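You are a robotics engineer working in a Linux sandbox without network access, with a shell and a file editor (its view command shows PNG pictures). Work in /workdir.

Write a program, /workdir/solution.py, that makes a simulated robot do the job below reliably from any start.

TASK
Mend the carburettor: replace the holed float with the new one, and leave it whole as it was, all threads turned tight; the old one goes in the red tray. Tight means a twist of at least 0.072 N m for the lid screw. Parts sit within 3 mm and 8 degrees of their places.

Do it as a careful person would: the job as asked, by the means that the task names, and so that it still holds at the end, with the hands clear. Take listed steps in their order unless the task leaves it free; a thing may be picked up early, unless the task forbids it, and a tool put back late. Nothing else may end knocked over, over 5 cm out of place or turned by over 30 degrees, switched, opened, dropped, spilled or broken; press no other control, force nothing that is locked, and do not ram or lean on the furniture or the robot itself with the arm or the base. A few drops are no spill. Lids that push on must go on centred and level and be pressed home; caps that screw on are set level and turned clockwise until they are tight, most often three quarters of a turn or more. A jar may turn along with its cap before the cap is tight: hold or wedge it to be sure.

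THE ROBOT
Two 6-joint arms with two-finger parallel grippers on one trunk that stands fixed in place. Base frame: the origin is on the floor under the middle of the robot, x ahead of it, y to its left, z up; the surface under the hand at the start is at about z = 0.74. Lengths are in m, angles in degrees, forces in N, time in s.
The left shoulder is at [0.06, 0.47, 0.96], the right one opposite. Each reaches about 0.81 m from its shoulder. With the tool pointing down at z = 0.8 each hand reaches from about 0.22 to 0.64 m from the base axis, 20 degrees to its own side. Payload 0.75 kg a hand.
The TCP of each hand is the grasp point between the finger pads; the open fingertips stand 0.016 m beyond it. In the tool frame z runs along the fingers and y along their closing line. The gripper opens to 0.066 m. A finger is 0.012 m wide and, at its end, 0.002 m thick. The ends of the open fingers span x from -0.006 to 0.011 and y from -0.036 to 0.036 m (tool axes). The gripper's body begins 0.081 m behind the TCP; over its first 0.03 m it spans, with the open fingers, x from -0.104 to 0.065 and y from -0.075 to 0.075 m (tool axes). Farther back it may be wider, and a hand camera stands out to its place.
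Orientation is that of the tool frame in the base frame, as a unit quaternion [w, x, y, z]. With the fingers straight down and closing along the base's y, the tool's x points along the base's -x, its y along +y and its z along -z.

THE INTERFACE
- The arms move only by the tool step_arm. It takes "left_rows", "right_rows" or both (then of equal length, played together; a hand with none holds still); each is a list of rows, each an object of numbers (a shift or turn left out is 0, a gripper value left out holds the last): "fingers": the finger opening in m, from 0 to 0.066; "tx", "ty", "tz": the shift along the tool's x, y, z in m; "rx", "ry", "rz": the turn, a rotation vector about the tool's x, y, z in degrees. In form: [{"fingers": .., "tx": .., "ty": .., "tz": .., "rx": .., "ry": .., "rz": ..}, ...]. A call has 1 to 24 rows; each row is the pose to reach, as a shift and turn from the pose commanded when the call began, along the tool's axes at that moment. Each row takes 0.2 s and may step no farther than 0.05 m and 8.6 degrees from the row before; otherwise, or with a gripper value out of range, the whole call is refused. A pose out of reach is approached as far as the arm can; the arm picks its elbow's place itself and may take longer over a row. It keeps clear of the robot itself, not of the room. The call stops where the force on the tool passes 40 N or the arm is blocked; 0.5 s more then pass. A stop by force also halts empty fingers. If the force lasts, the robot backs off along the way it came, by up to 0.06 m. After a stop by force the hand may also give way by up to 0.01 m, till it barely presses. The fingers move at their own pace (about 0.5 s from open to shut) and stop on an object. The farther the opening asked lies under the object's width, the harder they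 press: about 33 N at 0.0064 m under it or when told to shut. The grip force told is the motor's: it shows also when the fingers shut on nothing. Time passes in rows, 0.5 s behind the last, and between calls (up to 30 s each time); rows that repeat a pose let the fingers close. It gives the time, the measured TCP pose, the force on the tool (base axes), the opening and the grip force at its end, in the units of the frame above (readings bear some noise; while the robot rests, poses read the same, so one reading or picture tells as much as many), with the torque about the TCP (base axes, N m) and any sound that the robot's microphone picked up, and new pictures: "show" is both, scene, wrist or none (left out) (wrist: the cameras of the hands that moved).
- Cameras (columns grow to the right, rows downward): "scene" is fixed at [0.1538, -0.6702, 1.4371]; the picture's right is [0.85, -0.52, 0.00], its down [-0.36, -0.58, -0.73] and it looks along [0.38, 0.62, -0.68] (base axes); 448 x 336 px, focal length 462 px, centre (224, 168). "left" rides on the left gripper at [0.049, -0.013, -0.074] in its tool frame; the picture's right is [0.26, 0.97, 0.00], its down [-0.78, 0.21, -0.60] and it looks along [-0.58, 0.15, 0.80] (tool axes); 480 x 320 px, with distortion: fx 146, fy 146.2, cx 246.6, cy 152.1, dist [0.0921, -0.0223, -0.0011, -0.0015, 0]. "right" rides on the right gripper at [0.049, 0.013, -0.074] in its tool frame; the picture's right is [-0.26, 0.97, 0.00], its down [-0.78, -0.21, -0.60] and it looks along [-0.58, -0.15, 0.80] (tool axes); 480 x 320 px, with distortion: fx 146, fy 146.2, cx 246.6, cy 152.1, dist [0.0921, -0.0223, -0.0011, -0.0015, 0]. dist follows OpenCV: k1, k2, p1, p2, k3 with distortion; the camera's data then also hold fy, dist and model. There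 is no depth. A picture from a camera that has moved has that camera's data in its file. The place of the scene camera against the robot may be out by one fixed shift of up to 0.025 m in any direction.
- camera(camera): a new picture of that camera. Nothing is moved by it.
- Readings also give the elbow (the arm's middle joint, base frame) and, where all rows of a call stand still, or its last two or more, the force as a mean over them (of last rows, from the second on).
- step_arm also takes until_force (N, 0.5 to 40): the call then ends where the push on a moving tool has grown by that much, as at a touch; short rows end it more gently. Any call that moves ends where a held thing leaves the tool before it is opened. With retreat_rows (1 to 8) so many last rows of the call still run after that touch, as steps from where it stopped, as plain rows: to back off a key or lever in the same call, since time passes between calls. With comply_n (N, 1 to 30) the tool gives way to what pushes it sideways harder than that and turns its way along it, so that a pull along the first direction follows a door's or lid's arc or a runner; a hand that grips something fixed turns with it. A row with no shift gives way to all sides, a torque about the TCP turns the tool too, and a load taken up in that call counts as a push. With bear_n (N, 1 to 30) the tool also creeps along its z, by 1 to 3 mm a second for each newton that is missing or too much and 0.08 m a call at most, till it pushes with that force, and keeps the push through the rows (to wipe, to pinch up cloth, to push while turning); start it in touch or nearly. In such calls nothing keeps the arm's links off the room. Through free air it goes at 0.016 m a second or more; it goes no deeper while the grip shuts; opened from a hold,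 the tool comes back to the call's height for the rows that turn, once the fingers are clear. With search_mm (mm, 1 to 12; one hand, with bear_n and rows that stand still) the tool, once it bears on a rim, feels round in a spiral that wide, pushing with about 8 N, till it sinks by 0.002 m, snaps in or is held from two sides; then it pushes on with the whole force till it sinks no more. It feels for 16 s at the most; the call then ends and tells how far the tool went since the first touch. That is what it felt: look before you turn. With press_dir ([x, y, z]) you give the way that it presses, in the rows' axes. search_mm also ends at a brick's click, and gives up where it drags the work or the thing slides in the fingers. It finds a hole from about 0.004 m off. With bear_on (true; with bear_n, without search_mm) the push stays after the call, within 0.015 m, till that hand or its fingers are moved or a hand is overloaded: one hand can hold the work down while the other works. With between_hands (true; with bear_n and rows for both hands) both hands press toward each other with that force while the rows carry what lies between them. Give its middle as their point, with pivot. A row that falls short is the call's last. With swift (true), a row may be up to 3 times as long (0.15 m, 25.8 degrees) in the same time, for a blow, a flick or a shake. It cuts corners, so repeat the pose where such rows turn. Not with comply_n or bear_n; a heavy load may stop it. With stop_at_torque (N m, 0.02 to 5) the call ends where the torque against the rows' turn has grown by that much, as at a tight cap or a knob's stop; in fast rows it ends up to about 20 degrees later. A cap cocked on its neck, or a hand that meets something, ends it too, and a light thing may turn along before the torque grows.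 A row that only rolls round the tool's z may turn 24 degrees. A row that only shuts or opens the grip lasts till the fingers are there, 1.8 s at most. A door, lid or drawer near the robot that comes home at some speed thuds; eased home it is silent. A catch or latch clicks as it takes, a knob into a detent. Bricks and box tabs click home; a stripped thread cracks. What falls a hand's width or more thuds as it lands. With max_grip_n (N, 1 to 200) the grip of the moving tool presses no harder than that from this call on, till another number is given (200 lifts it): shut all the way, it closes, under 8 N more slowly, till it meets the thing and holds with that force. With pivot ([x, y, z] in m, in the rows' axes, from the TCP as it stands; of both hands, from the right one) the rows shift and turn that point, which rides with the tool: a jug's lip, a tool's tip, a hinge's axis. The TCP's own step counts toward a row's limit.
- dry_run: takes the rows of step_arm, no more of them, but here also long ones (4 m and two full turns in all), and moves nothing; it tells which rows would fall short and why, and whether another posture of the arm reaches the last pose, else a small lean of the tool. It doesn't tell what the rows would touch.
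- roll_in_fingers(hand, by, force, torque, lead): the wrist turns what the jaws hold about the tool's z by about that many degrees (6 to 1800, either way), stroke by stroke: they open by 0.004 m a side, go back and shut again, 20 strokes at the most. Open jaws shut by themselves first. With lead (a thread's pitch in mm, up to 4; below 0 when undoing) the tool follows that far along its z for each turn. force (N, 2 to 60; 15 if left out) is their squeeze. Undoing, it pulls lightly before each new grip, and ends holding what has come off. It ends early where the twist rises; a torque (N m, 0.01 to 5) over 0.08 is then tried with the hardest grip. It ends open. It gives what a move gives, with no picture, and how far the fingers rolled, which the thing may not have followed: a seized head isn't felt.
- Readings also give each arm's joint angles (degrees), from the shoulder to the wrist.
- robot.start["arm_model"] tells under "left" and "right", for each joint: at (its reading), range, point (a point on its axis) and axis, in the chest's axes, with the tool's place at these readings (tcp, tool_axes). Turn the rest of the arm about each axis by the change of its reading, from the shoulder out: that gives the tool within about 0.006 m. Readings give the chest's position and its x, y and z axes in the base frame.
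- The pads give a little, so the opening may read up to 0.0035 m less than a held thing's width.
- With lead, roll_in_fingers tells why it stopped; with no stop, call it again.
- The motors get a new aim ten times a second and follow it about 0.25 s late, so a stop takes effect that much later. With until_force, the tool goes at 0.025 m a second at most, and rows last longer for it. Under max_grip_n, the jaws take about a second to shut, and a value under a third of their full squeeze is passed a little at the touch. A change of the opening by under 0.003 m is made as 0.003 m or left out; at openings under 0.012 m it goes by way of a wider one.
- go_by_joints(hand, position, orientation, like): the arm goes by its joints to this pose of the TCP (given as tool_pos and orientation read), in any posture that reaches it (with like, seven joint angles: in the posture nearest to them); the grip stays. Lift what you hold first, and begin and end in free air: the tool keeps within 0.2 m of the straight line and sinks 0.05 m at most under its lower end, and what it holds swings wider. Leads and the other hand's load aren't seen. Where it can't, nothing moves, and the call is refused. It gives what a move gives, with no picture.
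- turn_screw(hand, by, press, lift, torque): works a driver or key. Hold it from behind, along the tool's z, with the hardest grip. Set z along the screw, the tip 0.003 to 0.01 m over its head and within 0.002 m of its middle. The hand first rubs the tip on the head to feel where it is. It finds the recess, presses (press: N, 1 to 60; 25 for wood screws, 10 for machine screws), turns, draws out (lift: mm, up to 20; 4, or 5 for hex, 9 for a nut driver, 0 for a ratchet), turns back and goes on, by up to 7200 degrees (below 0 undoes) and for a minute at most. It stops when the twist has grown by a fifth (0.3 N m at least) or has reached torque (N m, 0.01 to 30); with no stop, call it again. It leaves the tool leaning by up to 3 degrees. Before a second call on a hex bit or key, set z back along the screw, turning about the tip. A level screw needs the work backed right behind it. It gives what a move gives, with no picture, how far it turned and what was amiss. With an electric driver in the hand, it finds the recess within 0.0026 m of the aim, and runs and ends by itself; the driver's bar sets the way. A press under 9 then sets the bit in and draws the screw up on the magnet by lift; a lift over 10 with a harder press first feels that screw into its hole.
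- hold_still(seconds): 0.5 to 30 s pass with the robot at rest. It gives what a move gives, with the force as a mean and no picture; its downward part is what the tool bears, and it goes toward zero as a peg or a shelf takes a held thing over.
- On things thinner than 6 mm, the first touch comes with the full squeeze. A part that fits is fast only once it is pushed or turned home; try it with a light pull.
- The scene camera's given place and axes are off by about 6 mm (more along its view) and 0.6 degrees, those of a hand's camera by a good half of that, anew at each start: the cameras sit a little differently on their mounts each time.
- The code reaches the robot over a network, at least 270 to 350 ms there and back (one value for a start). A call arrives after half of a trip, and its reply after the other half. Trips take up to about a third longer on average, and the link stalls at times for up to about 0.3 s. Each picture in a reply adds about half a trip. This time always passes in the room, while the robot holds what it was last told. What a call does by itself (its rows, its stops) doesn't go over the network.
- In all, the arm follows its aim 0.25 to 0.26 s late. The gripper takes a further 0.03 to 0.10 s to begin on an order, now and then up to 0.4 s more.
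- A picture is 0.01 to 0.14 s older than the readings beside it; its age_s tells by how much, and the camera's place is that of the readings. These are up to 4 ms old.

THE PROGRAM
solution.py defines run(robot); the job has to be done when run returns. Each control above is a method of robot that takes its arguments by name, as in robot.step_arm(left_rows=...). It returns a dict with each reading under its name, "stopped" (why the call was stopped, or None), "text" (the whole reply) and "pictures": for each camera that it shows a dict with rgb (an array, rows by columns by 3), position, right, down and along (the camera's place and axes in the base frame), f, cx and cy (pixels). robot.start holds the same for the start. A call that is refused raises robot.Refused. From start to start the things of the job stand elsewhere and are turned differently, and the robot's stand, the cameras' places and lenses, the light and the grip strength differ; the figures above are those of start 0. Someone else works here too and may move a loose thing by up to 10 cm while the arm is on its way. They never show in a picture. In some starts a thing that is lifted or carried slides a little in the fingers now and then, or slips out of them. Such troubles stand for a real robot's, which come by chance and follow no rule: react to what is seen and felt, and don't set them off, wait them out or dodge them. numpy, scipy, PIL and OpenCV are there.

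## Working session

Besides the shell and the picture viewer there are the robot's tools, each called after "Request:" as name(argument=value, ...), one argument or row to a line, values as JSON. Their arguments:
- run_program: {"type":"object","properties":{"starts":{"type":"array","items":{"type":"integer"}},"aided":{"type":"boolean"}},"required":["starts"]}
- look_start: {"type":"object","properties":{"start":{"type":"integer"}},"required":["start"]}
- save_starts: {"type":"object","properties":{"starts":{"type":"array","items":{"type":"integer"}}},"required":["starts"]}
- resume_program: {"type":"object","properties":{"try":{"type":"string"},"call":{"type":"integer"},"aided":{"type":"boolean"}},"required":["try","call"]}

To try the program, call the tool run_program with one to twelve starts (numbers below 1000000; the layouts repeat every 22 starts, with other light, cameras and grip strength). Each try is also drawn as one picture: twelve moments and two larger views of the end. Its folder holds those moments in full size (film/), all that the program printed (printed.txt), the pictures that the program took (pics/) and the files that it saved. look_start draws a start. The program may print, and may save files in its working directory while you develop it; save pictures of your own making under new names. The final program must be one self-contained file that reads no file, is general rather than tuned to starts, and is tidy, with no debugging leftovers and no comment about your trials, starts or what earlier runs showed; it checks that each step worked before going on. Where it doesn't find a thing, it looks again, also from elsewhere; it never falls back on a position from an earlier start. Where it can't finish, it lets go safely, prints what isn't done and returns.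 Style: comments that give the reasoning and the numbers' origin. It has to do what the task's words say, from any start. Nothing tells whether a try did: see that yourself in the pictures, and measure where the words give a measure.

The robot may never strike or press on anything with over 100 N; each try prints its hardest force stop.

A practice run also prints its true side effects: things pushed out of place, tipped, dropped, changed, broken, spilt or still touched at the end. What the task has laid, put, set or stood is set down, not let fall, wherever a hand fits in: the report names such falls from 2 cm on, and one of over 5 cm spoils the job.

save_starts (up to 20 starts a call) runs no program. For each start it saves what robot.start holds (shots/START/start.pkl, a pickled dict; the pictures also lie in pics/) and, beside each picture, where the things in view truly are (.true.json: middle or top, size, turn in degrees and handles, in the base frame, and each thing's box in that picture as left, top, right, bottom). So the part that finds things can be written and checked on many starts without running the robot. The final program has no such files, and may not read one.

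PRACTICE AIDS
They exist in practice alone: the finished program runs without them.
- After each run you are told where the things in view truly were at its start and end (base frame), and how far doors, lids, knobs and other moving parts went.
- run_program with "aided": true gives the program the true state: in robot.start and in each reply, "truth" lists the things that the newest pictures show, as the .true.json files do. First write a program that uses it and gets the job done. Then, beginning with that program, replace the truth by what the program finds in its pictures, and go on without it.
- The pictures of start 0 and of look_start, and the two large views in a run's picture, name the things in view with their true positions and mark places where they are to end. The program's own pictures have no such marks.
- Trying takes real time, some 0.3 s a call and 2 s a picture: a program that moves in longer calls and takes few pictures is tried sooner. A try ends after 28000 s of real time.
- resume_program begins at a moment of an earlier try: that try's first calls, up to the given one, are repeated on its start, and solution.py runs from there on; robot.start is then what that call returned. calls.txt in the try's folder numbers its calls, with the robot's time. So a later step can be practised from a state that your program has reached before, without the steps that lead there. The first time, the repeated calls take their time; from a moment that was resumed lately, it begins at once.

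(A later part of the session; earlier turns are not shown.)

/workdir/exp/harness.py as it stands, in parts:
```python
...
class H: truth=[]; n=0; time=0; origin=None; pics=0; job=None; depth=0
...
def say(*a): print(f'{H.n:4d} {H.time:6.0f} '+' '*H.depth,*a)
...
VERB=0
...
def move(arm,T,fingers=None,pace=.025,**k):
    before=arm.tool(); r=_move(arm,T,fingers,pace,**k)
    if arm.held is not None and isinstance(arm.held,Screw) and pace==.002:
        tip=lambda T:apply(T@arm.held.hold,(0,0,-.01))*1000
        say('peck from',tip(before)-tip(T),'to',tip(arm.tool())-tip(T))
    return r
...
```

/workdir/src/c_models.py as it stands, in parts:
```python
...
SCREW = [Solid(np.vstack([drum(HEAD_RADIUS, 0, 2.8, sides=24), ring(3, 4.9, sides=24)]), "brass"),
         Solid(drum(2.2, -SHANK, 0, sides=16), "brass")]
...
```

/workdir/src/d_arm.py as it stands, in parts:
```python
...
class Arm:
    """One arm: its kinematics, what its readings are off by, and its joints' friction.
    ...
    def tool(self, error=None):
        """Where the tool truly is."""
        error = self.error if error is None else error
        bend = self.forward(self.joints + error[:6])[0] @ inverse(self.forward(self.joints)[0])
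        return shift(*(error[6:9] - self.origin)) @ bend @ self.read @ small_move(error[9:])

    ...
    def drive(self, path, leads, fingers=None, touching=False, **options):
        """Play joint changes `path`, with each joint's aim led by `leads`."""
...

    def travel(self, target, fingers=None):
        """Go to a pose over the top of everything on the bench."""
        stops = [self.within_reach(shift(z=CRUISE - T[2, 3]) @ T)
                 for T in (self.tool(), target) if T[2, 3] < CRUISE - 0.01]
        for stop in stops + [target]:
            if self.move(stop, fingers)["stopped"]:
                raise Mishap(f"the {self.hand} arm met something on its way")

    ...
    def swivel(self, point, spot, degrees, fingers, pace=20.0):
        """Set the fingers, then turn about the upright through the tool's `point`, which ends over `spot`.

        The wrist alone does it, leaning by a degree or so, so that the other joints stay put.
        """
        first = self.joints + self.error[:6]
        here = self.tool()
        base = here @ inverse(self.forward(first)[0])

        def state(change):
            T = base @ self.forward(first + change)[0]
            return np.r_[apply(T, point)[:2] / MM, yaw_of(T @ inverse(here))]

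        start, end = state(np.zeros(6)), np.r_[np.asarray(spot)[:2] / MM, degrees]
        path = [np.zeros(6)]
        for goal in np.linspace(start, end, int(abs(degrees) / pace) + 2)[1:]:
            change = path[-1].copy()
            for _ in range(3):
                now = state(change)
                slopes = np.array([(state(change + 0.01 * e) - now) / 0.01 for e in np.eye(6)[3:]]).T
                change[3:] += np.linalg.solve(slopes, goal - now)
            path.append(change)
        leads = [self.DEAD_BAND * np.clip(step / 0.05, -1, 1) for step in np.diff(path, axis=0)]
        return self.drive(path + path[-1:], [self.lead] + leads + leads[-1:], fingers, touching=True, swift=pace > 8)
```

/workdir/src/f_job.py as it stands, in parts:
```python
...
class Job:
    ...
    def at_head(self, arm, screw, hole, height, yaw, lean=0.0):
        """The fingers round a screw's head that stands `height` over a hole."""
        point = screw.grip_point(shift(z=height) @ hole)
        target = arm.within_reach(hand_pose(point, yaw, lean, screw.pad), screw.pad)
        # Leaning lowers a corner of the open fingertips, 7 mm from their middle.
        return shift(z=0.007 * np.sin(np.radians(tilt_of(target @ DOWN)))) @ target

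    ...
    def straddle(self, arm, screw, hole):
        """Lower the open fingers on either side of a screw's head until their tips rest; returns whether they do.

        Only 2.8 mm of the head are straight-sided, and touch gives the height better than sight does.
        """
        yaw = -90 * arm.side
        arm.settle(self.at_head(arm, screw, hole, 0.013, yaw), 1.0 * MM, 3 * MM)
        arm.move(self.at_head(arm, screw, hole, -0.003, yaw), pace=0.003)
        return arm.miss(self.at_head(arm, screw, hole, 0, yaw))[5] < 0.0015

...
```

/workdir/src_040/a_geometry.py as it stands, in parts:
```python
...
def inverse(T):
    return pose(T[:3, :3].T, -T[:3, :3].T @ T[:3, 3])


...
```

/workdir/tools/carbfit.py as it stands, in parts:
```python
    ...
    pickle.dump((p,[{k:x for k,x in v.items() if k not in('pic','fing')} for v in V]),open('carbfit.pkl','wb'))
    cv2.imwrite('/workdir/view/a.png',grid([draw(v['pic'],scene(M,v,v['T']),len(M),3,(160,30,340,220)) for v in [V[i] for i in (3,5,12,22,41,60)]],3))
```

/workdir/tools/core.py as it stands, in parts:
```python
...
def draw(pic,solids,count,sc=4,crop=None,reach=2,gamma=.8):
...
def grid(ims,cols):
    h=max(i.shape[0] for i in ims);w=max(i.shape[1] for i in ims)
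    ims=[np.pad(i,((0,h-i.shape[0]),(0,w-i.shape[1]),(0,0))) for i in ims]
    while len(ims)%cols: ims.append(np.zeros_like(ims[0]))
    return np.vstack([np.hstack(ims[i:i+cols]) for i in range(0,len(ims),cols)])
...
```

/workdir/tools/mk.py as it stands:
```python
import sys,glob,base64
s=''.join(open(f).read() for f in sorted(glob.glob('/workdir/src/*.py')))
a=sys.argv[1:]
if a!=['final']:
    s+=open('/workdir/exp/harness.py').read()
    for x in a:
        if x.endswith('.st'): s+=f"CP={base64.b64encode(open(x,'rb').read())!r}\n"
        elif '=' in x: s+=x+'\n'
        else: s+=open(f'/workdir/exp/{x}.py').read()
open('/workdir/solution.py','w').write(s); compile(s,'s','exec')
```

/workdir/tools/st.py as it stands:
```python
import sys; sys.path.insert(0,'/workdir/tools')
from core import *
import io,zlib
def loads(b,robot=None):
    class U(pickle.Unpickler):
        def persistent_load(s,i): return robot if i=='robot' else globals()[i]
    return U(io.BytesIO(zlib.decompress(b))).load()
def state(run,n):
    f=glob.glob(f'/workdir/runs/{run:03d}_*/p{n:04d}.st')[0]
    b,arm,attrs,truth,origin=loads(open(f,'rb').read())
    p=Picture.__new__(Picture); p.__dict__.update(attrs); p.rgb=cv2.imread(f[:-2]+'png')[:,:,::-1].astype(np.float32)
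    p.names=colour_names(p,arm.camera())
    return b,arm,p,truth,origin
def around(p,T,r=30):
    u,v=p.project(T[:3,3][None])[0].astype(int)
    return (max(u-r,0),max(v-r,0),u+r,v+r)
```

```bash
cd /workdir && python - <<'E'
p='src/d_arm.py'; s=open(p).read()
s=s.replace("int(abs(degrees) / pace) + 2)[1:]","max(int(np.ceil(abs(degrees) / pace)), 1) + 1)[1:]")
s=s.replace('''    def travel(self''','''    def ease(self):
        """Stop pressing on what the tool has come down on, without leaving it."""
        back = -0.8 * self.DEAD_BAND * np.sign(self.lead) * (0, 1, 1, 0, 0, 0)
        self.drive([np.zeros(6)] * 3, [np.zeros(6), back, back], touching=True)

    def travel(self''')
open(p,'w').write(s)
p='src/f_job.py'; s=open(p).read()
s=s.replace('''        arm.move(self.at_head(arm, screw, hole, -0.003, yaw), pace=0.003)
''','''        arm.move(self.at_head(arm, screw, hole, -0.0025, yaw), pace=0.003, touching=True)
        arm.ease()
''')
open(p,'w').write(s)
p='exp/harness.py'; s=open(p).read()
s+='''_ease=Arm.ease
def ease(arm):
    z=arm.tool()[2,3]; f=H.reply[arm.hand+'_ft_force']; l=arm.lead.copy(); _ease(arm)
    if VERB: say('ease',round((arm.tool()[2,3]-z)*1000,2),f,H.reply[arm.hand+'_ft_force'],l.round(2).tolist())
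Arm.ease=ease
'''
open(p,'w').write(s)
E
python tools/mk.py VERB=1 STOP=3 runs/045_start0/cp02_23.st
```

```text
(no output)
```

Request:
resume_program(
  try="045_start0",
  call=23,
  aided=true,
)

```text
start 0: the program ran to its end; ended at 294 s after 126 calls; force stops 0; side effects: cb screw1 is still touched; picture: runs/046_start0/film.png
truly, at the start (base frame, m): new float middle [0.333, -0.094, 0.766], turned -22.0 degrees; float chamber lid middle [0.433, -0.14, 0.821], turned -90.0 degrees; lid screw middle [0.433, -0.171, 0.806], turned -90.0 degrees; red tray top [0.479, 0.005, 0.744], turned -81.0 degrees; red tray middle [0.479, 0.005, 0.751], turned 99.0 degrees; cross screwdriver middle [0.312, -0.281, 0.755], turned 67.0 degrees; screw block middle [0.494, -0.257, 0.746], turned -110.0 degrees; carburettor leaflet middle [0.652, -0.156, 0.873], turned -89.0 degrees; finned head middle [0.348, -0.5, 0.755], turned -90.0 degrees; new barrel middle [0.506, -0.515, 0.778], turned -90.0 degrees
truly, at the end (base frame, m): new float middle [0.333, -0.094, 0.766], turned -22.0 degrees; float chamber lid middle [0.433, -0.14, 0.821], turned -90.0 degrees; lid screw middle [0.236, -0.385, 0.988], turned -173.0 degrees; red tray top [0.479, 0.005, 0.744], turned -81.0 degrees; cross screwdriver middle [0.312, -0.281, 0.755], turned 67.0 degrees; finned head middle [0.348, -0.5, 0.755], turned -90.0 degrees; head nut middle [0.276, -0.61, 0.754], turned -90.0 degrees; brass washer middle [0.328, -0.61, 0.757], turned -90.0 degrees; head nut middle [0.276, -0.657, 0.754], turned -90.0 degrees; new barrel middle [0.506, -0.515, 0.778], turned -90.0 degrees; brass washer middle [0.328, -0.657, 0.757], turned -90.0 degrees; screw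 block middle [0.494, -0.257, 0.746], turned -110.0 degrees; head nut middle [0.276, -0.704, 0.754], turned -90.0 degrees; brass washer middle [0.328, -0.704, 0.757], turned -90.0 degrees; small parts board middle [0.303, -0.735, 0.751], turned -90.0 degrees; head nut middle [0.276, -0.751, 0.754], turned -90.0 degrees
 0.  6.5] 0.8 0.0138 [-2. -1. -1.]
 125    247   sw 88 [-0.7 -0.1  6.6] 1.4 0.0077 [-2. -0.  0.]
 126    250   sw -88 [ 0.2 -0.   6.6] 0.9 0.0138 [-2. -2. -2.]
 127    252   sw 88 [ 0.1 -0.5  7.2] 1.3 0.0077 [2. 1. 0.]
 128    252     wound 33.7 right screw est [  0.  -31.   66.3] y0 t0 ERR [ 0.   0.  -3.7] true y-127 t0
 129    255  sw -88 [-0.3  0.4  7.2] 0.8 0.0138 [-1. -1. -2.]
 133    261  look r [  0.  -27.5 102.6] yaw 90 lean 0.1 100/101 True corr [-0.1  0.  -0.2] 0.0
 133    261  lift 3.6 expected 3.4 right screw est [  0.  -31.   69.9] y0 t0 ERR [ 0.   0.  -0.1] true y-127 t0
 135    266  ease 0.12 [1.5, 1.0, 4.4] [-1.7, -1.5, -2.8] [0.03, 0.86, 0.64, 0.02, -0.33, 0.23]
 135    266  straddle True [1.  0.1 3.4]
 136    268  sw -45 [-0.4  0.2  3.7] 0.5 0.0141 [1. 2. 2.]
 137    270  sw 63 [ 0.1 -0.2  3.8] 0.3 0.0077 [2. 1. 0.]
 139    274  draw True 0.0077 [ -1.6 -28.7 108. ] yaw 131 lean 0.2
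 139    274  > plant right right screw  
 143    281   look r [  55.9 -132.3   80.4] yaw 89 lean 0.1 0/0 False corr [0. 0. 0.] 0.0
 143    281   spot True screw block est [  60.7 -118.2    7.8] y70 t0 ERR [-0.3 -1.2  1.8] true y-110 t0
 145    284   look r [  55.4 -131.4   45.3] yaw 89 lean 0.2 0/0 False corr [0. 0. 0.] 0.0
 145    284   spot True screw block est [  60.2 -118.7    8.7] y70 t0 ERR [-0.8 -1.7  2.7] true y-110 t0
 145    284   hold True [ 3.5 -0.  10.5] right screw est [  55.4 -133.2   28.6] y-21 t15 ERR [-0.6 -0.2  0.6] true y-84 t0
 146    284  FAILED Refused('row 2 steps farther than a row can; nothing moved')
 1 * MM, tries=15)
    ~~~~~~~~~~^^^^^^^^^^^^^^^^^^^^^^^^^^^^^^^^^^^^^^^^^^^
  File "solution.py", line 1721, in settle
    n=H.n; r=_settle(arm,T,*a,**k)
             ~~~~~~~^^^^^^^^^^^^^^
  File "solution.py", line 773, in settle
    self.drive([change * 0.3, change], [lead] * 2)
    ~~~~~~~~~~^^^^^^^^^^^^^^^^^^^^^^^^^^^^^^^^^^^^
  File "solution.py", line 702, in drive
    reply = self.play(rows, **options)
  File "solution.py", line 681, in play
    reply = self.robot.step_arm(**{self.hand + "_rows": rows}, **options)
  File "solution.py", line 1632, in f
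    H.n+=1; r=v(**a); H.time=r.get('time',H.time); H.reply=r
              ~^^^^^
           ~~~~~~~~~~~~^^
Refused: row 2 steps farther than a row can; nothing moved

 146    284  > free_hand
 147    287  > park right
```

```bash
cd /workdir && cut -c1-150 runs/046_start0/printed.txt | sed -e 's/  */ /g' | head -120
```

```text
 23 0 ===== 2 take the right screw out
 26 43 look r [ -1.1 -28. 117. ] yaw 90 lean 0.7 97/98 True corr [ 0.1 0.9 -0.2] 0.1
 28 46 look r [ -0.9 -28.8 96.6] yaw 90 lean 0.2 95/97 True corr [-0.3 0.3 -0. ] 0.1
 28 46 lift -0.4 expected 0.0 right screw est [ 0. -31. 65.9] y0 t0 ERR [ 0. 0. -0.1] true y-90 t0
 28 46 > wind right right screw 1 3
 32 53 ease 0.18 [-2.8, -2.7, 7.9] [-0.5, -1.1, -2.1] [0.36, 0.76, 0.84, -0.29, -0.77, 0.62]
 32 53 straddle True [-0.6 0.9 3.6]
 33 55 sw -45 [-0.6 -0.3 3.9] 0.7 0.0141 [-4. -3. 3.]
 34 60 sw 88 [-0.1 -0.9 4.6] 1.0 0.0074 [-4. -1. 0.]
 35 63 sw -89 [-0.8 -0. 4.7] 0.6 0.0147 [-4. -2. 2.]
 39 69 look r [ 1.1 -27.5 102.3] yaw 90 lean 0.5 106/107 True corr [ 0. 0.3 -0.1] 0.1
 39 69 lift 0.1 expected 0.2 right screw est [ 0. -31. 66.4] y0 t0 ERR [ 0. 0. -0.6] true y-4 t0
 43 76 ease 0.89 [1.1, 0.1, 2.8] [-0.8, -0.7, -3.2] [0.28, 1.03, 0.4, 0.09, -0.17, 0.23]
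 43 76 straddle True [-0.1 -0.4 4.5]
 44 78 sw -44 [-0.1 -0.5 4.9] 0.9 0.0144 [-0. 0. -1.]
 45 84 sw 88 [-0.3 -0.4 5.2] 0.5 0.0074 [ 0. 1. -0.]
 46 86 sw -89 [-0.1 0.6 5.2] 0.9 0.0144 [ 2. 2. -0.]
 47 92 sw 88 [-0.9 0. 5.2] 0.6 0.007 [1. 2. 1.]
 48 92 wound 32.9 right screw est [ 0. -31. 66.3] y0 t0 ERR [ 0. 0. -0.7] true y170 t0
 48 92 > wind right right screw 1 9
 49 95 sw -88 [0. 0.3 5.3] 0.9 0.0141 [ 2. 2. -2.]
 50 98 sw 88 [-0.9 -0. 5.5] 0.5 0.0077 [ 2. 2. -0.]
 51 100 sw -89 [ 1.4 -0.4 5.5] 1.3 0.0134 [ 1. 1. -2.]
 55 106 look r [ 0.1 -27.3 103.5] yaw 90 lean 0.3 98/101 True corr [-0.4 0.3 -0.1] 0.2
 55 106 lift 0.7 expected 0.6 right screw est [ 0. -31. 67.] y0 t0 ERR [ 0. 0. -0.] true y-103 t0
 59 114 ease 0.45 [-0.7, -1.2, 5.7] [-0.1, 0.5, -3.2] [0.04, 0.86, 0.67, -0.21, -0.44, 0.32]
 59 114 straddle True [0.1 0.8 3.9]
 60 115 sw -44 [-0.5 0.2 3.9] 0.4 0.0138 [0. 1. 0.]
 61 118 sw 88 [-0.2 -0.4 4.3] 1.0 0.0077 [-0. -0. 2.]
 62 120 sw -89 [-0.4 -0. 4.3] 0.4 0.0141 [-1. 2. 2.]
 63 123 sw 88 [-0.4 -0.3 4.7] 1.1 0.0077 [0. 1. 2.]
 64 125 sw -88 [-0.4 0.3 4.5] 0.2 0.0138 [0. 1. 0.]
 65 128 sw 88 [-0.5 -0.3 4.7] 1.1 0.0077 [-2. -0. -0.]
 66 130 sw -89 [0.3 0.2 4.6] 0.3 0.0138 [1. 1. 0.]
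 67 132 sw 88 [-0.6 -0.2 4.7] 1.2 0.0077 [-2. -2. -0.]
 68 135 sw -89 [0.2 0. 4.8] 0.1 0.0138 [ 0. 0. -1.]
 69 137 sw 88 [-0.7 0.2 5. ] 1.3 0.0077 [-4. -2. 2.]
 70 139 sw -88 [-0.2 -0.7 5. ] 0.2 0.0138 [-3. -2. 0.]
 71 142 sw 88 [-0.2 -0.5 5.2] 1.2 0.0077 [-2. -2. 0.]
 72 144 sw -88 [-0.5 -0.5 5.3] 0.3 0.0138 [-1. -2. -1.]
 76 150 look r [ 1.1 -28.2 101.8] yaw 90 lean 0.5 102/106 True corr [ 0. 0.2 -0.1] 0.1
 76 150 lift 1.7 expected 1.7 right screw est [ 0. -31. 68.] y0 t0 ERR [ 0. 0. -0.] true y63 t0
 79 156 ease 0.54 [1.7, 1.2, 4.6] [-0.1, -1.2, -3.2] [0.16, 1.02, 0.35, 0.16, -0.04, 0.07]
 79 156 straddle True [ 0.9 -0.5 3.9]
 80 158 sw -44 [0.1 0.2 5.2] 0.7 0.0138 [ 0. 0. -1.]
 84 164 look r [ -0.8 -27.1 101. ] yaw 90 lean 0.2 100/102 True corr [-0.1 0.4 -0. ] 0.1
 84 164 lift 1.6 expected 1.7 right screw est [ 0. -31. 67.9] y0 t0 ERR [ 0. 0. -0.1] true y63 t0
 87 170 ease -0.14 [-0.5, 1.6, 4.4] [1.2, 1.0, -3.6] [-0.34, 1.03, 0.41, 0.17, -0.12, 0.21]
 87 170 straddle True [ 0.8 -0.4 3.6]
 88 172 sw -44 [-0.5 -0.1 3.5] 0.6 0.0141 [-1. -0. -0.]
 89 174 sw 88 [-0.2 -0.3 3.8] 0.6 0.0077 [1. 1. 0.]
 90 177 sw -89 [-0.6 0.4 3.9] 0.4 0.0138 [-2. -0. -1.]
 91 179 sw 88 [-0.2 -0.2 4.1] 0.7 0.0077 [ 1. 1. -0.]
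 95 185 look r [ 1.7 -26.7 102.5] yaw 90 lean 0.4 100/102 True corr [-0.2 0.2 0. ] 0.1
 95 185 lift 2.4 expected 1.9 right screw est [ 0. -31. 68.7] y0 t0 ERR [ 0. 0. -0.3] true y-121 t0
 95 185 > wind right right screw 1 8
 98 191 ease 2.15 [1.6, -0.2, 3.6] [-1.7, 0.2, -1.8] [0.18, 0.76, 0.84, -0.05, -0.4, -0.07]
 98 191 straddle False [2.2 1.8 5.5]
 102 196 look r [ -0.3 -28. 102.4] yaw 90 lean 0.1 99/100 True corr [-0.1 0.1 -0.1] 0.0
 102 196 lift 2.1 expected 2.4 right screw est [ 0. -31. 68.4] y0 t0 ERR [ 0. 0. -0.6] true y-121 t0
 104 201 ease 1.03 [1.4, -0.1, 3.0] [-0.4, -1.1, -3.0] [0.17, 0.79, 0.76, -0.11, -0.6, -0.1]
 104 201 straddle True [-0.2 0.5 4.3]
 105 203 sw -44 [-1.3 0.2 5. ] 0.3 0.0138 [-2. -0. -1.]
 106 205 sw 88 [ 0.2 -0.9 4.9] 1.0 0.0077 [ 2. 2. -1.]
 107 208 sw -88 [-0.5 0.1 5.1] 0.3 0.0138 [-1. -0. -1.]
 108 210 sw 88 [-0.1 -0.5 5.3] 1.2 0.0077 [-1. 0. 0.]
 109 213 sw -88 [-0.4 0.1 5.4] 0.2 0.0138 [ 0. -0. -3.]
 110 215 sw 88 [-0.4 -0.3 5.8] 1.3 0.0077 [-1. -1. 1.]
 111 218 sw -88 [-0.6 0.5 6.5] 0.2 0.0138 [ 0. 0. -1.]
 115 224 look r [ -0.1 -27.3 101.5] yaw 90 lean 0.3 100/101 True corr [-0.1 0.1 0. ] 0.1
 115 224 lift 2.5 expected 2.6 right screw est [ 0. -31. 68.8] y0 t0 ERR [ 0. 0. -0.2] true y146 t0
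 117 228 ease 1.41 [1.6, 0.8, 1.9] [-1.6, -0.7, -3.2] [0.16, 0.83, 0.78, -0.27, -0.48, 0.27]
 117 228 straddle True [0.4 1.8 5.2]
 118 230 sw -44 [ 0.3 -0.8 5.4] 0.8 0.0138 [ 2. 1. -1.]
 119 232 sw 88 [-0.3 -0.5 5.6] 1.2 0.0077 [2. 1. 1.]
 120 235 sw -88 [ 0. -0.3 5.6] 0.8 0.0138 [-2. -2. -0.]
 121 237 sw 88 [-0.2 -0.3 5.8] 1.2 0.0077 [-0. -2. -0.]
 122 240 sw -88 [-0. 0.1 6.4] 0.7 0.0138 [ 1. -0. -0.]
 123 242 sw 88 [-0.6 0. 6.4] 1.3 0.0077 [-1. 1. 2.]
 124 245 sw -88 [0. 0. 6.5] 0.8 0.0138 [-2. -1. -1.]
 125 247 sw 88 [-0.7 -0.1 6.6] 1.4 0.0077 [-2. -0. 0.]
 126 250 sw -88 [ 0.2 -0. 6.6] 0.9 0.0138 [-2. -2. -2.]
 127 252 sw 88 [ 0.1 -0.5 7.2] 1.3 0.0077 [2. 1. 0.]
 128 252 wound 33.7 right screw est [ 0. -31. 66.3] y0 t0 ERR [ 0. 0. -3.7] true y-127 t0
 129 255 sw -88 [-0.3 0.4 7.2] 0.8 0.0138 [-1. -1. -2.]
 133 261 look r [ 0. -27.5 102.6] yaw 90 lean 0.1 100/101 True corr [-0.1 0. -0.2] 0.0
 133 261 lift 3.6 expected 3.4 right screw est [ 0. -31. 69.9] y0 t0 ERR [ 0. 0. -0.1] true y-127 t0
 135 266 ease 0.12 [1.5, 1.0, 4.4] [-1.7, -1.5, -2.8] [0.03, 0.86, 0.64, 0.02, -0.33, 0.23]
 135 266 straddle True [1. 0.1 3.4]
 136 268 sw -45 [-0.4 0.2 3.7] 0.5 0.0141 [1. 2. 2.]
 137 270 sw 63 [ 0.1 -0.2 3.8] 0.3 0.0077 [2. 1. 0.]
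 139 274 draw True 0.0077 [ -1.6 -28.7 108. ] yaw 131 lean 0.2
 139 274 > plant right right screw 
 143 281 look r [ 55.9 -132.3 80.4] yaw 89 lean 0.1 0/0 False corr [0. 0. 0.] 0.0
 143 281 spot True screw block est [ 60.7 -118.2 7.8] y70 t0 ERR [-0.3 -1.2 1.8] true y-110 t0
 145 284 look r [ 55.4 -131.4 45.3] yaw 89 lean 0.2 0/0 False corr [0. 0. 0.] 0.0
 145 284 spot True screw block est [ 60.2 -118.7 8.7] y70 t0 ERR [-0.8 -1.7 2.7] true y-110 t0
 145 284 hold True [ 3.5 -0. 10.5] right screw est [ 55.4 -133.2 28.6] y-21 t15 ERR [-0.6 -0.2 0.6] true y-84 t0
 146 284 FAILED Refused('row 2 steps farther than a row can; nothing moved')
 1 * MM, tries=15)
 ~~~~~~~~~~^^^^^^^^^^^^^^^^^^^^^^^^^^^^^^^^^^^^^^^^^^^
 File "solution.py", line 1721, in settle
 n=H.n; r=_settle(arm,T,*a,**k)
 ~~~~~~~^^^^^^^^^^^^^^
 File "solution.py", line 773, in settle
 self.drive([change * 0.3, change], [lead] * 2)
 ~~~~~~~~~~^^^^^^^^^^^^^^^^^^^^^^^^^^^^^^^^^^^^
 File "solution.py", line 702, in drive
 reply = self.play(rows, **options)
 File "solution.py", line 681, in play
 reply = self.robot.step_arm(**{self.hand + "_rows": rows}, **options)
 File "solution.py", line 1632, in f
 H.n+=1; r=v(**a); H.time=r.get('time',H.time); H.reply=r
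 ~^^^^^
 ~~~~~~~~~~~~^^
Refused: row 2 steps farther than a row can; nothing moved
```

```bash
cd /workdir && cat > tools/t9.py <<'E'
from st import *
ims=[]
for r,n in ((46,143),(46,145),(40,269),(40,271),(40,418),(40,533),(40,542),(40,548),(40,583),(40,581)):
  try:
    b,arm,p,truth,o=state(r,n)
  except Exception as e: print(n,e); continue
  T=inverse(arm.mount)@arm.held.hold
  im=draw(p,[(s,T) for s in SCREW],0,sc=7,crop=around(p,T,19)); cv2.putText(im,f'{r}:{n}',(3,15),0,.5,(0,255,255)); ims.append(im)
cv2.imwrite('/workdir/view/a.png',grid(ims,5))
E
cd tools && python t9.py
```

```text
(no output)
```

View /workdir/view/a.png

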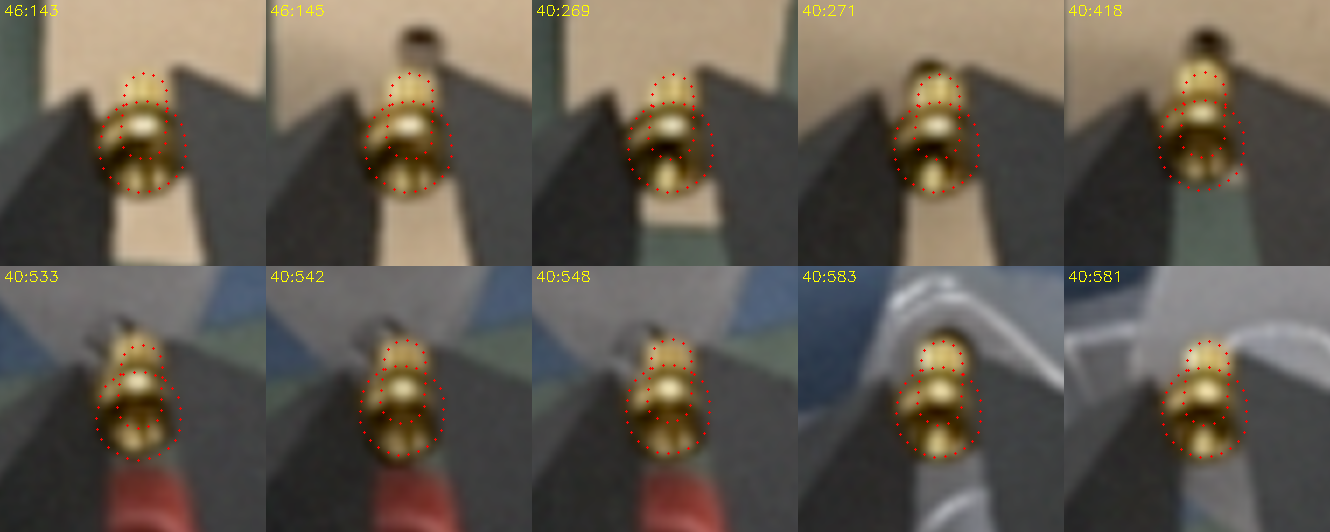

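```bash
cd /workdir && wc -l src/*.py && cat src/a_geometry.py src/b_vision.py
```

```text
   66 src/a_geometry.py
  294 src/b_vision.py
  141 src/c_models.py
  298 src/d_arm.py
  262 src/e_things.py
  558 src/f_job.py
 1619 total
import copy
import itertools

import cv2
import numpy as np
from scipy.spatial import ConvexHull
from scipy.spatial.transform import Rotation

MM = 0.001


# ------------------------------------------------------------------ geometry

def pose(rot=np.eye(3), at=(0.0, 0.0, 0.0)):
    T = np.eye(4)
    T[:3, :3], T[:3, 3] = rot, at
    return T


def shift(x=0.0, y=0.0, z=0.0):
    return pose(at=(x, y, z))


def turn(axis, degrees):
    """Rotation about "x", "y", "z" or a given direction, as a pose."""
    axis = np.eye(3)["xyz".index(axis)] if isinstance(axis, str) else unit(axis)
    return pose(Rotation.from_rotvec(axis * np.radians(degrees)).as_matrix())


def small_move(six):
    """Pose from a rotation vector (radians) and a shift."""
    return pose(Rotation.from_rotvec(six[:3]).as_matrix(), six[3:])


def as_six(T):
    return np.r_[Rotation.from_matrix(T[:3, :3]).as_rotvec(), T[:3, 3]]


def inverse(T):
    return pose(T[:3, :3].T, -T[:3, :3].T @ T[:3, 3])


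def apply(T, points):
    return np.asarray(points, float) @ T[:3, :3].T + T[:3, 3]


def unit(v):
    v = np.asarray(v, float)
    return v / np.maximum(np.linalg.norm(v, axis=-1, keepdims=True), 1e-12)


def angle_of(T):
    return float(np.degrees(np.linalg.norm(as_six(T)[:3])))


def tilt_of(T):
    """Angle between the z axis of a pose and that of its frame, in degrees."""
    return float(np.degrees(np.arccos(np.clip(T[2, 2], -1, 1))))


def yaw_of(T):
    return float(np.degrees(np.arctan2(T[1, 0] - T[0, 1], T[0, 0] + T[1, 1])))


def wrap(degrees, period=360.0):
    return (degrees + period / 2) % period - period / 2


# ------------------------------------------------------------------ pictures

# Typical colours as (log red/green, log blue/green). Only differences between
# them are used, so brightness and a camera's colour cast drop out.
CHROMA = {
    "bench": (-0.17, -0.12), "blue": (-0.25, 0.30), "grey": (0.0, 0.03),
    "brass": (0.20, -0.85), "red": (1.00, -0.10), "wood": (0.17, -0.22),
}


def chroma(rgb):
    logs = np.log(rgb + 10.0)  # the offset keeps the grain of dark pixels small
    return np.stack([logs[..., 0] - logs[..., 1], logs[..., 2] - logs[..., 1]], -1)


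class Picture:
    """One picture with its lens, and the camera's place by the readings."""

    def __init__(self, data):
        self.rgb = np.asarray(data["rgb"], np.float32)
        self.focal = np.array([data["f"], data.get("fy", data["f"])], float)
        self.centre = np.array([data["cx"], data["cy"]], float)
        self.dist = np.array(data.get("dist", np.zeros(5)), float)
        self.size = np.array(self.rgb.shape[1::-1])
        u, _, vt = np.linalg.svd(np.stack([data["right"], data["down"], data["along"]], 1))
        self.read = pose(u @ vt, data["position"])

    def project(self, points):
        """Pixels of points given in the camera's frame."""
        depth = np.maximum(points[..., 2], 1e-4)
        x, y = points[..., 0] / depth, points[..., 1] / depth
        k1, k2, p1, p2, k3 = self.dist
        r2 = np.minimum(x * x + y * y, 4.0)  # the lens formula folds back beyond
        gain = 1 + r2 * (k1 + r2 * (k2 + r2 * k3))
        bent = [x * gain + 2 * p1 * x * y + p2 * (r2 + 2 * x * x),
                y * gain + 2 * p2 * x * y + p1 * (r2 + 2 * y * y)]
        return np.stack(bent, -1) * self.focal + self.centre

    def rays(self, pixels):
        """Directions (with z = 1) of pixels in the camera's frame."""
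        pixels = np.asarray(pixels, float)
        rays = np.concatenate([(pixels - self.centre) / self.focal, np.ones(pixels.shape[:-1] + (1,))], -1)
        for _ in range(8):
            rays[..., :2] += 0.9 * (pixels - self.project(rays)) / self.focal
        return rays

    def shows(self, pixels, margin=3):
        return np.all((pixels > margin) & (pixels < self.size - 1 - margin), -1)

    def sample(self, pixels, image=None):
        """Values at a two-dimensional array of pixels."""
        pixels = pixels.astype(np.float32)
        image = self.rgb if image is None else image
        return cv2.remap(image, pixels[..., 0], pixels[..., 1], cv2.INTER_LINEAR,
                         borderMode=cv2.BORDER_REPLICATE)

    def profiles(self, pixels, normals, offsets):
        """Colours across an edge, averaged over three pixels along it."""
        line = pixels[:, None] + normals[:, None] * offsets[None, :, None]
        along = (normals[:, ::-1] * (1, -1))[:, None]
        return sum(self.sample(line + k * along) for k in (-1, 0, 1)) / 3


class Solid:
    """A convex piece of a thing, in the thing's frame.

    Its colour is a key of CHROMA, or None where it only hides what is behind.
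    """

    def __init__(self, points, colour=None, outline=True):
        self.points = np.asarray(points, float) * MM
        self.colour = colour
        self.outline = outline and colour is not None
        self.planes = np.unique(ConvexHull(self.points).equations.round(7), axis=0)

    def depth(self, origin, rays):
        """How far along each ray the solid begins; infinite where it is missed."""
        slope = rays @ self.planes[:, :3].T
        room = -(self.planes[:, :3] @ origin + self.planes[:, 3])
        reach = room / np.where(np.abs(slope) < 1e-12, 1e-12, slope)
        enter = np.where(slope < 0, reach, 0.0).max(1)
        leave = np.where(slope >= 0, reach, np.inf).min(1)
        return np.where(enter < leave, enter, np.inf)


def ring(radius, z, x=0.0, y=0.0, sides=32, phase=0.0):
    a = np.radians(phase) + np.arange(sides) * 2 * np.pi / sides
    return np.c_[x + radius * np.cos(a), y + radius * np.sin(a), np.full(sides, float(z))]


def drum(radius, low, high, x=0.0, y=0.0, sides=32, phase=0.0):
    return np.vstack([ring(radius, z, x, y, sides, phase) for z in (low, high)])


def box(xs, ys, zs):
    return np.array([(x, y, z) for x in xs for y in ys for z in zs], float)


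def first_hits(rays, solids):
    """Index of the solid that each ray meets first, or -1. Solids: (solid, pose in camera)."""
    depths = [solid.depth(inverse(T)[:3, 3], rays @ T[:3, :3]) for solid, T in solids]
    return np.where(np.isfinite(np.min(depths, 0)), np.argmin(depths, 0), -1), np.min(depths, 0)


def silhouette(picture, solid, T, spacing):
    """Samples on the outline of a solid at pose T: corner pairs, shares between them, normals."""
    points = apply(T, solid.points)
    if points[:, 2].min() < 0.005:
        return np.zeros((0, 2), int), np.zeros(0), np.zeros((0, 2))
    flat = points[:, :2] / points[:, 2:]
    hull = ConvexHull(flat).vertices
    pairs = np.c_[hull, np.roll(hull, -1)]
    lengths = np.linalg.norm(flat[pairs[:, 1]] - flat[pairs[:, 0]], axis=1) * picture.focal[0]
    ends = np.cumsum(lengths)
    at = np.linspace(0, ends[-1], int(np.clip(ends[-1] / spacing, 12, 400)), endpoint=False) + 1e-6
    side = np.searchsorted(ends, at)
    pairs, share = pairs[side], 1 - (ends[side] - at) / lengths[side]
    a, b = points[pairs[:, 0]], points[pairs[:, 1]]
    spot = a + (b - a) * share[:, None]
    along = unit(picture.project(spot + 1e-5 * unit(b - a)) - picture.project(spot))
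    return pairs, share, along[:, ::-1] * (1, -1)


def on_solid(solid, pairs, share):
    a, b = solid.points[pairs[:, 0]], solid.points[pairs[:, 1]]
    return a + (b - a) * share[:, None]


def peak_offsets(curves, index, step):
    """Where between the samples the peak at each index lies, by a parabola."""
    rows = np.arange(len(index))
    a, b, c = curves[rows, index - 1], curves[rows, index], curves[rows, index + 1]
    return step * np.clip(0.5 * (a - c) / np.minimum(a - 2 * b + c, -1e-9), -1, 1)


def find_edges(picture, pixels, normals, contrast, reach):
    """Offsets along the normals to where the colour changes by about `contrast`.

    Chroma picks the right edge, since shadows and highlights hardly show in it.
    Blur biases chroma toward the darker side, so the exact place is then taken
    from the plain colours, which blur mixes evenly.
    """
    offsets = np.arange(-reach - 4, reach + 4.01, 0.5)
    colours = picture.profiles(pixels, normals, offsets)
    size = np.linalg.norm(contrast, axis=1)
    inner = (chroma(colours) * (contrast / size[:, None] ** 2)[:, None]).sum(2)
    inner = cv2.blur(inner, (3, 1))
    drop = np.zeros_like(inner)
    drop[:, 3:-3] = inner[:, :-6] - inner[:, 6:]
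    liking = np.where(np.abs(offsets) <= reach, 1 - 0.4 * (offsets / reach) ** 2, 0)
    index = np.argmax(np.maximum(drop, 0) * liking + 1e-9 * liking, 1)
    rows = np.arange(len(index))
    found = drop[rows, index] > 0.22
    step = unit(colours[rows, index - 4] - colours[rows, index + 4])
    mixed = (colours * step[:, None]).sum(2)
    fall = np.zeros_like(mixed)
    fall[:, 2:-2] = mixed[:, :-4] - mixed[:, 4:]
    near = np.abs(offsets[None] - offsets[index][:, None]) <= 1.01
    index = np.argmax(np.where(near, fall, -np.inf), 1)
    return offsets[index] + peak_offsets(fall, index, 0.5), found


def outline_points(picture, solids, count, reach, spacing=3.0):
    """Match the outlines of the first `count` solids with edges in the picture.

    Only stretches count that are in sight and stand against another colour.
    Returns, for each such sample, its solid, corner pair and share, the pixel
    of the matching edge, the normal there, and whether an edge was found.
    """
    parts = []
    for k, (solid, T) in enumerate(solids[:count]):
        if solid.outline:
            pairs, share, normals = silhouette(picture, solid, T, spacing)
            parts.append((np.full(len(share), k), pairs, share, normals, apply(T, on_solid(solid, pairs, share))))
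    owner, pairs, share, normals, points = (np.concatenate(column) for column in zip(*parts))
    pixels = picture.project(points)
    colours = np.array([CHROMA.get(solid.colour, (np.nan, np.nan)) for solid, _ in solids] + [CHROMA["bench"]])
    good = picture.shows(pixels, 5)
    if good.any():
        inside, _ = first_hits(picture.rays(pixels - 0.7 * normals), solids)
        deeper, _ = first_hits(picture.rays(pixels - 2.0 * normals), solids)
        outside, behind = first_hits(picture.rays(pixels + 0.7 * normals), solids)
        farther, _ = first_hits(picture.rays(pixels + 2.5 * normals), solids)
        contrast = colours[owner] - colours[outside]
        good &= (inside == owner) & (behind > points[:, 2] - 0.002) & (np.linalg.norm(contrast, axis=1) > 0.1)
        good &= np.all(colours[deeper] == colours[owner], 1) & np.all(colours[farther] == colours[outside], 1)
    owner, pairs, share, normals, pixels = (a[good] for a in (owner, pairs, share, normals, pixels))
    if not good.any():
        return owner, pairs, share, pixels, normals, np.zeros(0, bool)
    offsets, found = find_edges(picture, pixels, normals, contrast[good], reach)
    return owner, pairs, share, pixels + normals * offsets[:, None], normals, found


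class Fit:
    """Outcome of laying a model on a picture."""

    def __init__(self, values, information, pull, matched, seen):
        self.values = values            # the fitted unknowns
        self.information = information  # what the edges alone tell of them ...
        self.pull = pull                # ... as normal equations about `values`
        self.matched = matched          # outline samples with an edge within a pixel
        self.seen = seen                # outline samples in sight
        self.share = matched / max(seen, 1)


def robust_steps(misses, values, prior, scale, steps=4):
    """Gauss-Newton steps on pixel misses, with Cauchy weights against wrong matches."""
    for _ in range(steps):
        miss = misses(values)
        slopes = np.array([(misses(values + 1e-6 * e) - miss) / 1e-6 for e in np.eye(len(values))]).T
        # Neighbouring samples err alike, so about four of them count as one.
        weighted = slopes.T / (4 * (scale ** 2 + miss ** 2))
        information, pull = weighted @ slopes, -weighted @ miss
        step = np.linalg.solve(information + prior, pull - prior @ values)
        values = values + step
    return values, information, pull - information @ step


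def fit_model(picture, solids, place, spread, others=(), reaches=(4, 3, 2), spacing=3.0):
    """Fit the unknowns of place(unknowns), the pose of `solids` in the camera's frame.

    The unknowns are expected about zero with covariance (or deviations) `spread`.
    `others` are solids with known poses that hide the model or stand behind it.
    """
    spread = np.asarray(spread, float)
    prior = np.linalg.inv(spread if spread.ndim == 2 else np.diag(spread ** 2))
    values = np.zeros(len(prior))
    for reach in reaches:
        scene = [(solid, place(values)) for solid in solids] + list(others)
        owner, pairs, share, edges, normals, found = outline_points(picture, scene, len(solids), reach, spacing)
        if found.sum() < 5:
            return Fit(values, np.zeros_like(prior), np.zeros_like(values), 0, len(found))
        points = np.zeros((len(owner), 3))
        for k in set(owner):
            points[owner == k] = on_solid(solids[k], pairs[owner == k], share[owner == k])

        def misses(v):
            return ((picture.project(apply(place(v), points)) - edges) * normals).sum(1)[found]

        values, information, pull = robust_steps(misses, values, prior, max(0.4, reach / 5))
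    return Fit(values, information, pull, int((np.abs(misses(values)) < 1).sum()), len(found))


def colour_names(picture, camera):
    """For each pixel, the key of CHROMA that it comes nearest to.

    The colour cast is taken from the bench, which fills most of the view under the camera.
    """
    shades = chroma(cv2.GaussianBlur(picture.rgb, (0, 0), 0.7))
    steps = np.arange(-0.25, 0.25, 0.01)
    ground = np.stack(np.meshgrid(steps, steps, [0.0]), -1).reshape(-1, 3) + np.r_[camera[:2, 3], 0]
    pixels = picture.project(apply(inverse(camera), ground))
    samples = picture.sample(pixels[None], shades)[0][picture.shows(pixels)]
    samples = samples[samples.sum(1) < -0.08]  # greenish ones only
    bench = np.array(CHROMA["bench"])
    for radius in (0.2, 0.12, 0.07, 0.07):
        near = np.linalg.norm(samples - bench, axis=1) < radius
        if near.any():
            bench = np.median(samples[near], 0)
    palette = np.array(list(CHROMA.values())) - CHROMA["bench"] + bench
    return np.array(list(CHROMA))[np.argmin(np.linalg.norm(shades[:, :, None] - palette, axis=3), 2)]


def patches(picture, camera, mask, height, gap=1):
    """Lay each patch of a mask on a level plane: gives its pose (x along it), length and width.

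    Patches less than `gap` pixels apart count as one.
    """
    mask = cv2.morphologyEx(mask.astype(np.uint8), cv2.MORPH_OPEN, np.ones((3, 3), np.uint8))
    count, index = cv2.connectedComponents(cv2.dilate(mask, np.ones((gap, gap), np.uint8)))
    for k in range(1, count):
        rays = picture.rays(np.argwhere((index == k) & (mask > 0))[:, ::-1]) @ camera[:3, :3].T
        if len(rays) >= 15 and unit(rays)[:, 2].max() < -0.15:
            points = camera[:3, 3] + rays * (height - camera[2, 3]) / rays[:, 2:]
            (x, y), (length, width), yaw = cv2.minAreaRect(points[:, :2].astype(np.float32))
            if width > length:
                length, width, yaw = width, length, yaw + 90
            yield shift(x, y) @ turn("z", yaw), length, width


def colour_share(picture, names, solids, count):
    """How much of what should be in sight of the first `count` solids has their colour."""
    points = np.vstack([apply(T, s.points.mean(0) + share * (s.points - s.points.mean(0)))
                        for s, T in solids[:count] for share in (0.4, 0.8)])
    pixels = picture.project(points)
    pixels = pixels[picture.shows(pixels) & (points[:, 2] > 0)]
    if len(pixels) == 0:
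        return 0.0
    owner, _ = first_hits(picture.rays(pixels), solids)
    own = (owner >= 0) & (owner < count)
    columns, rows = pixels[own].round().astype(int).T
    return np.sum(names[rows, columns] == [solids[k][0].colour for k in owner[own]]) / max(own.sum(), 1)
```

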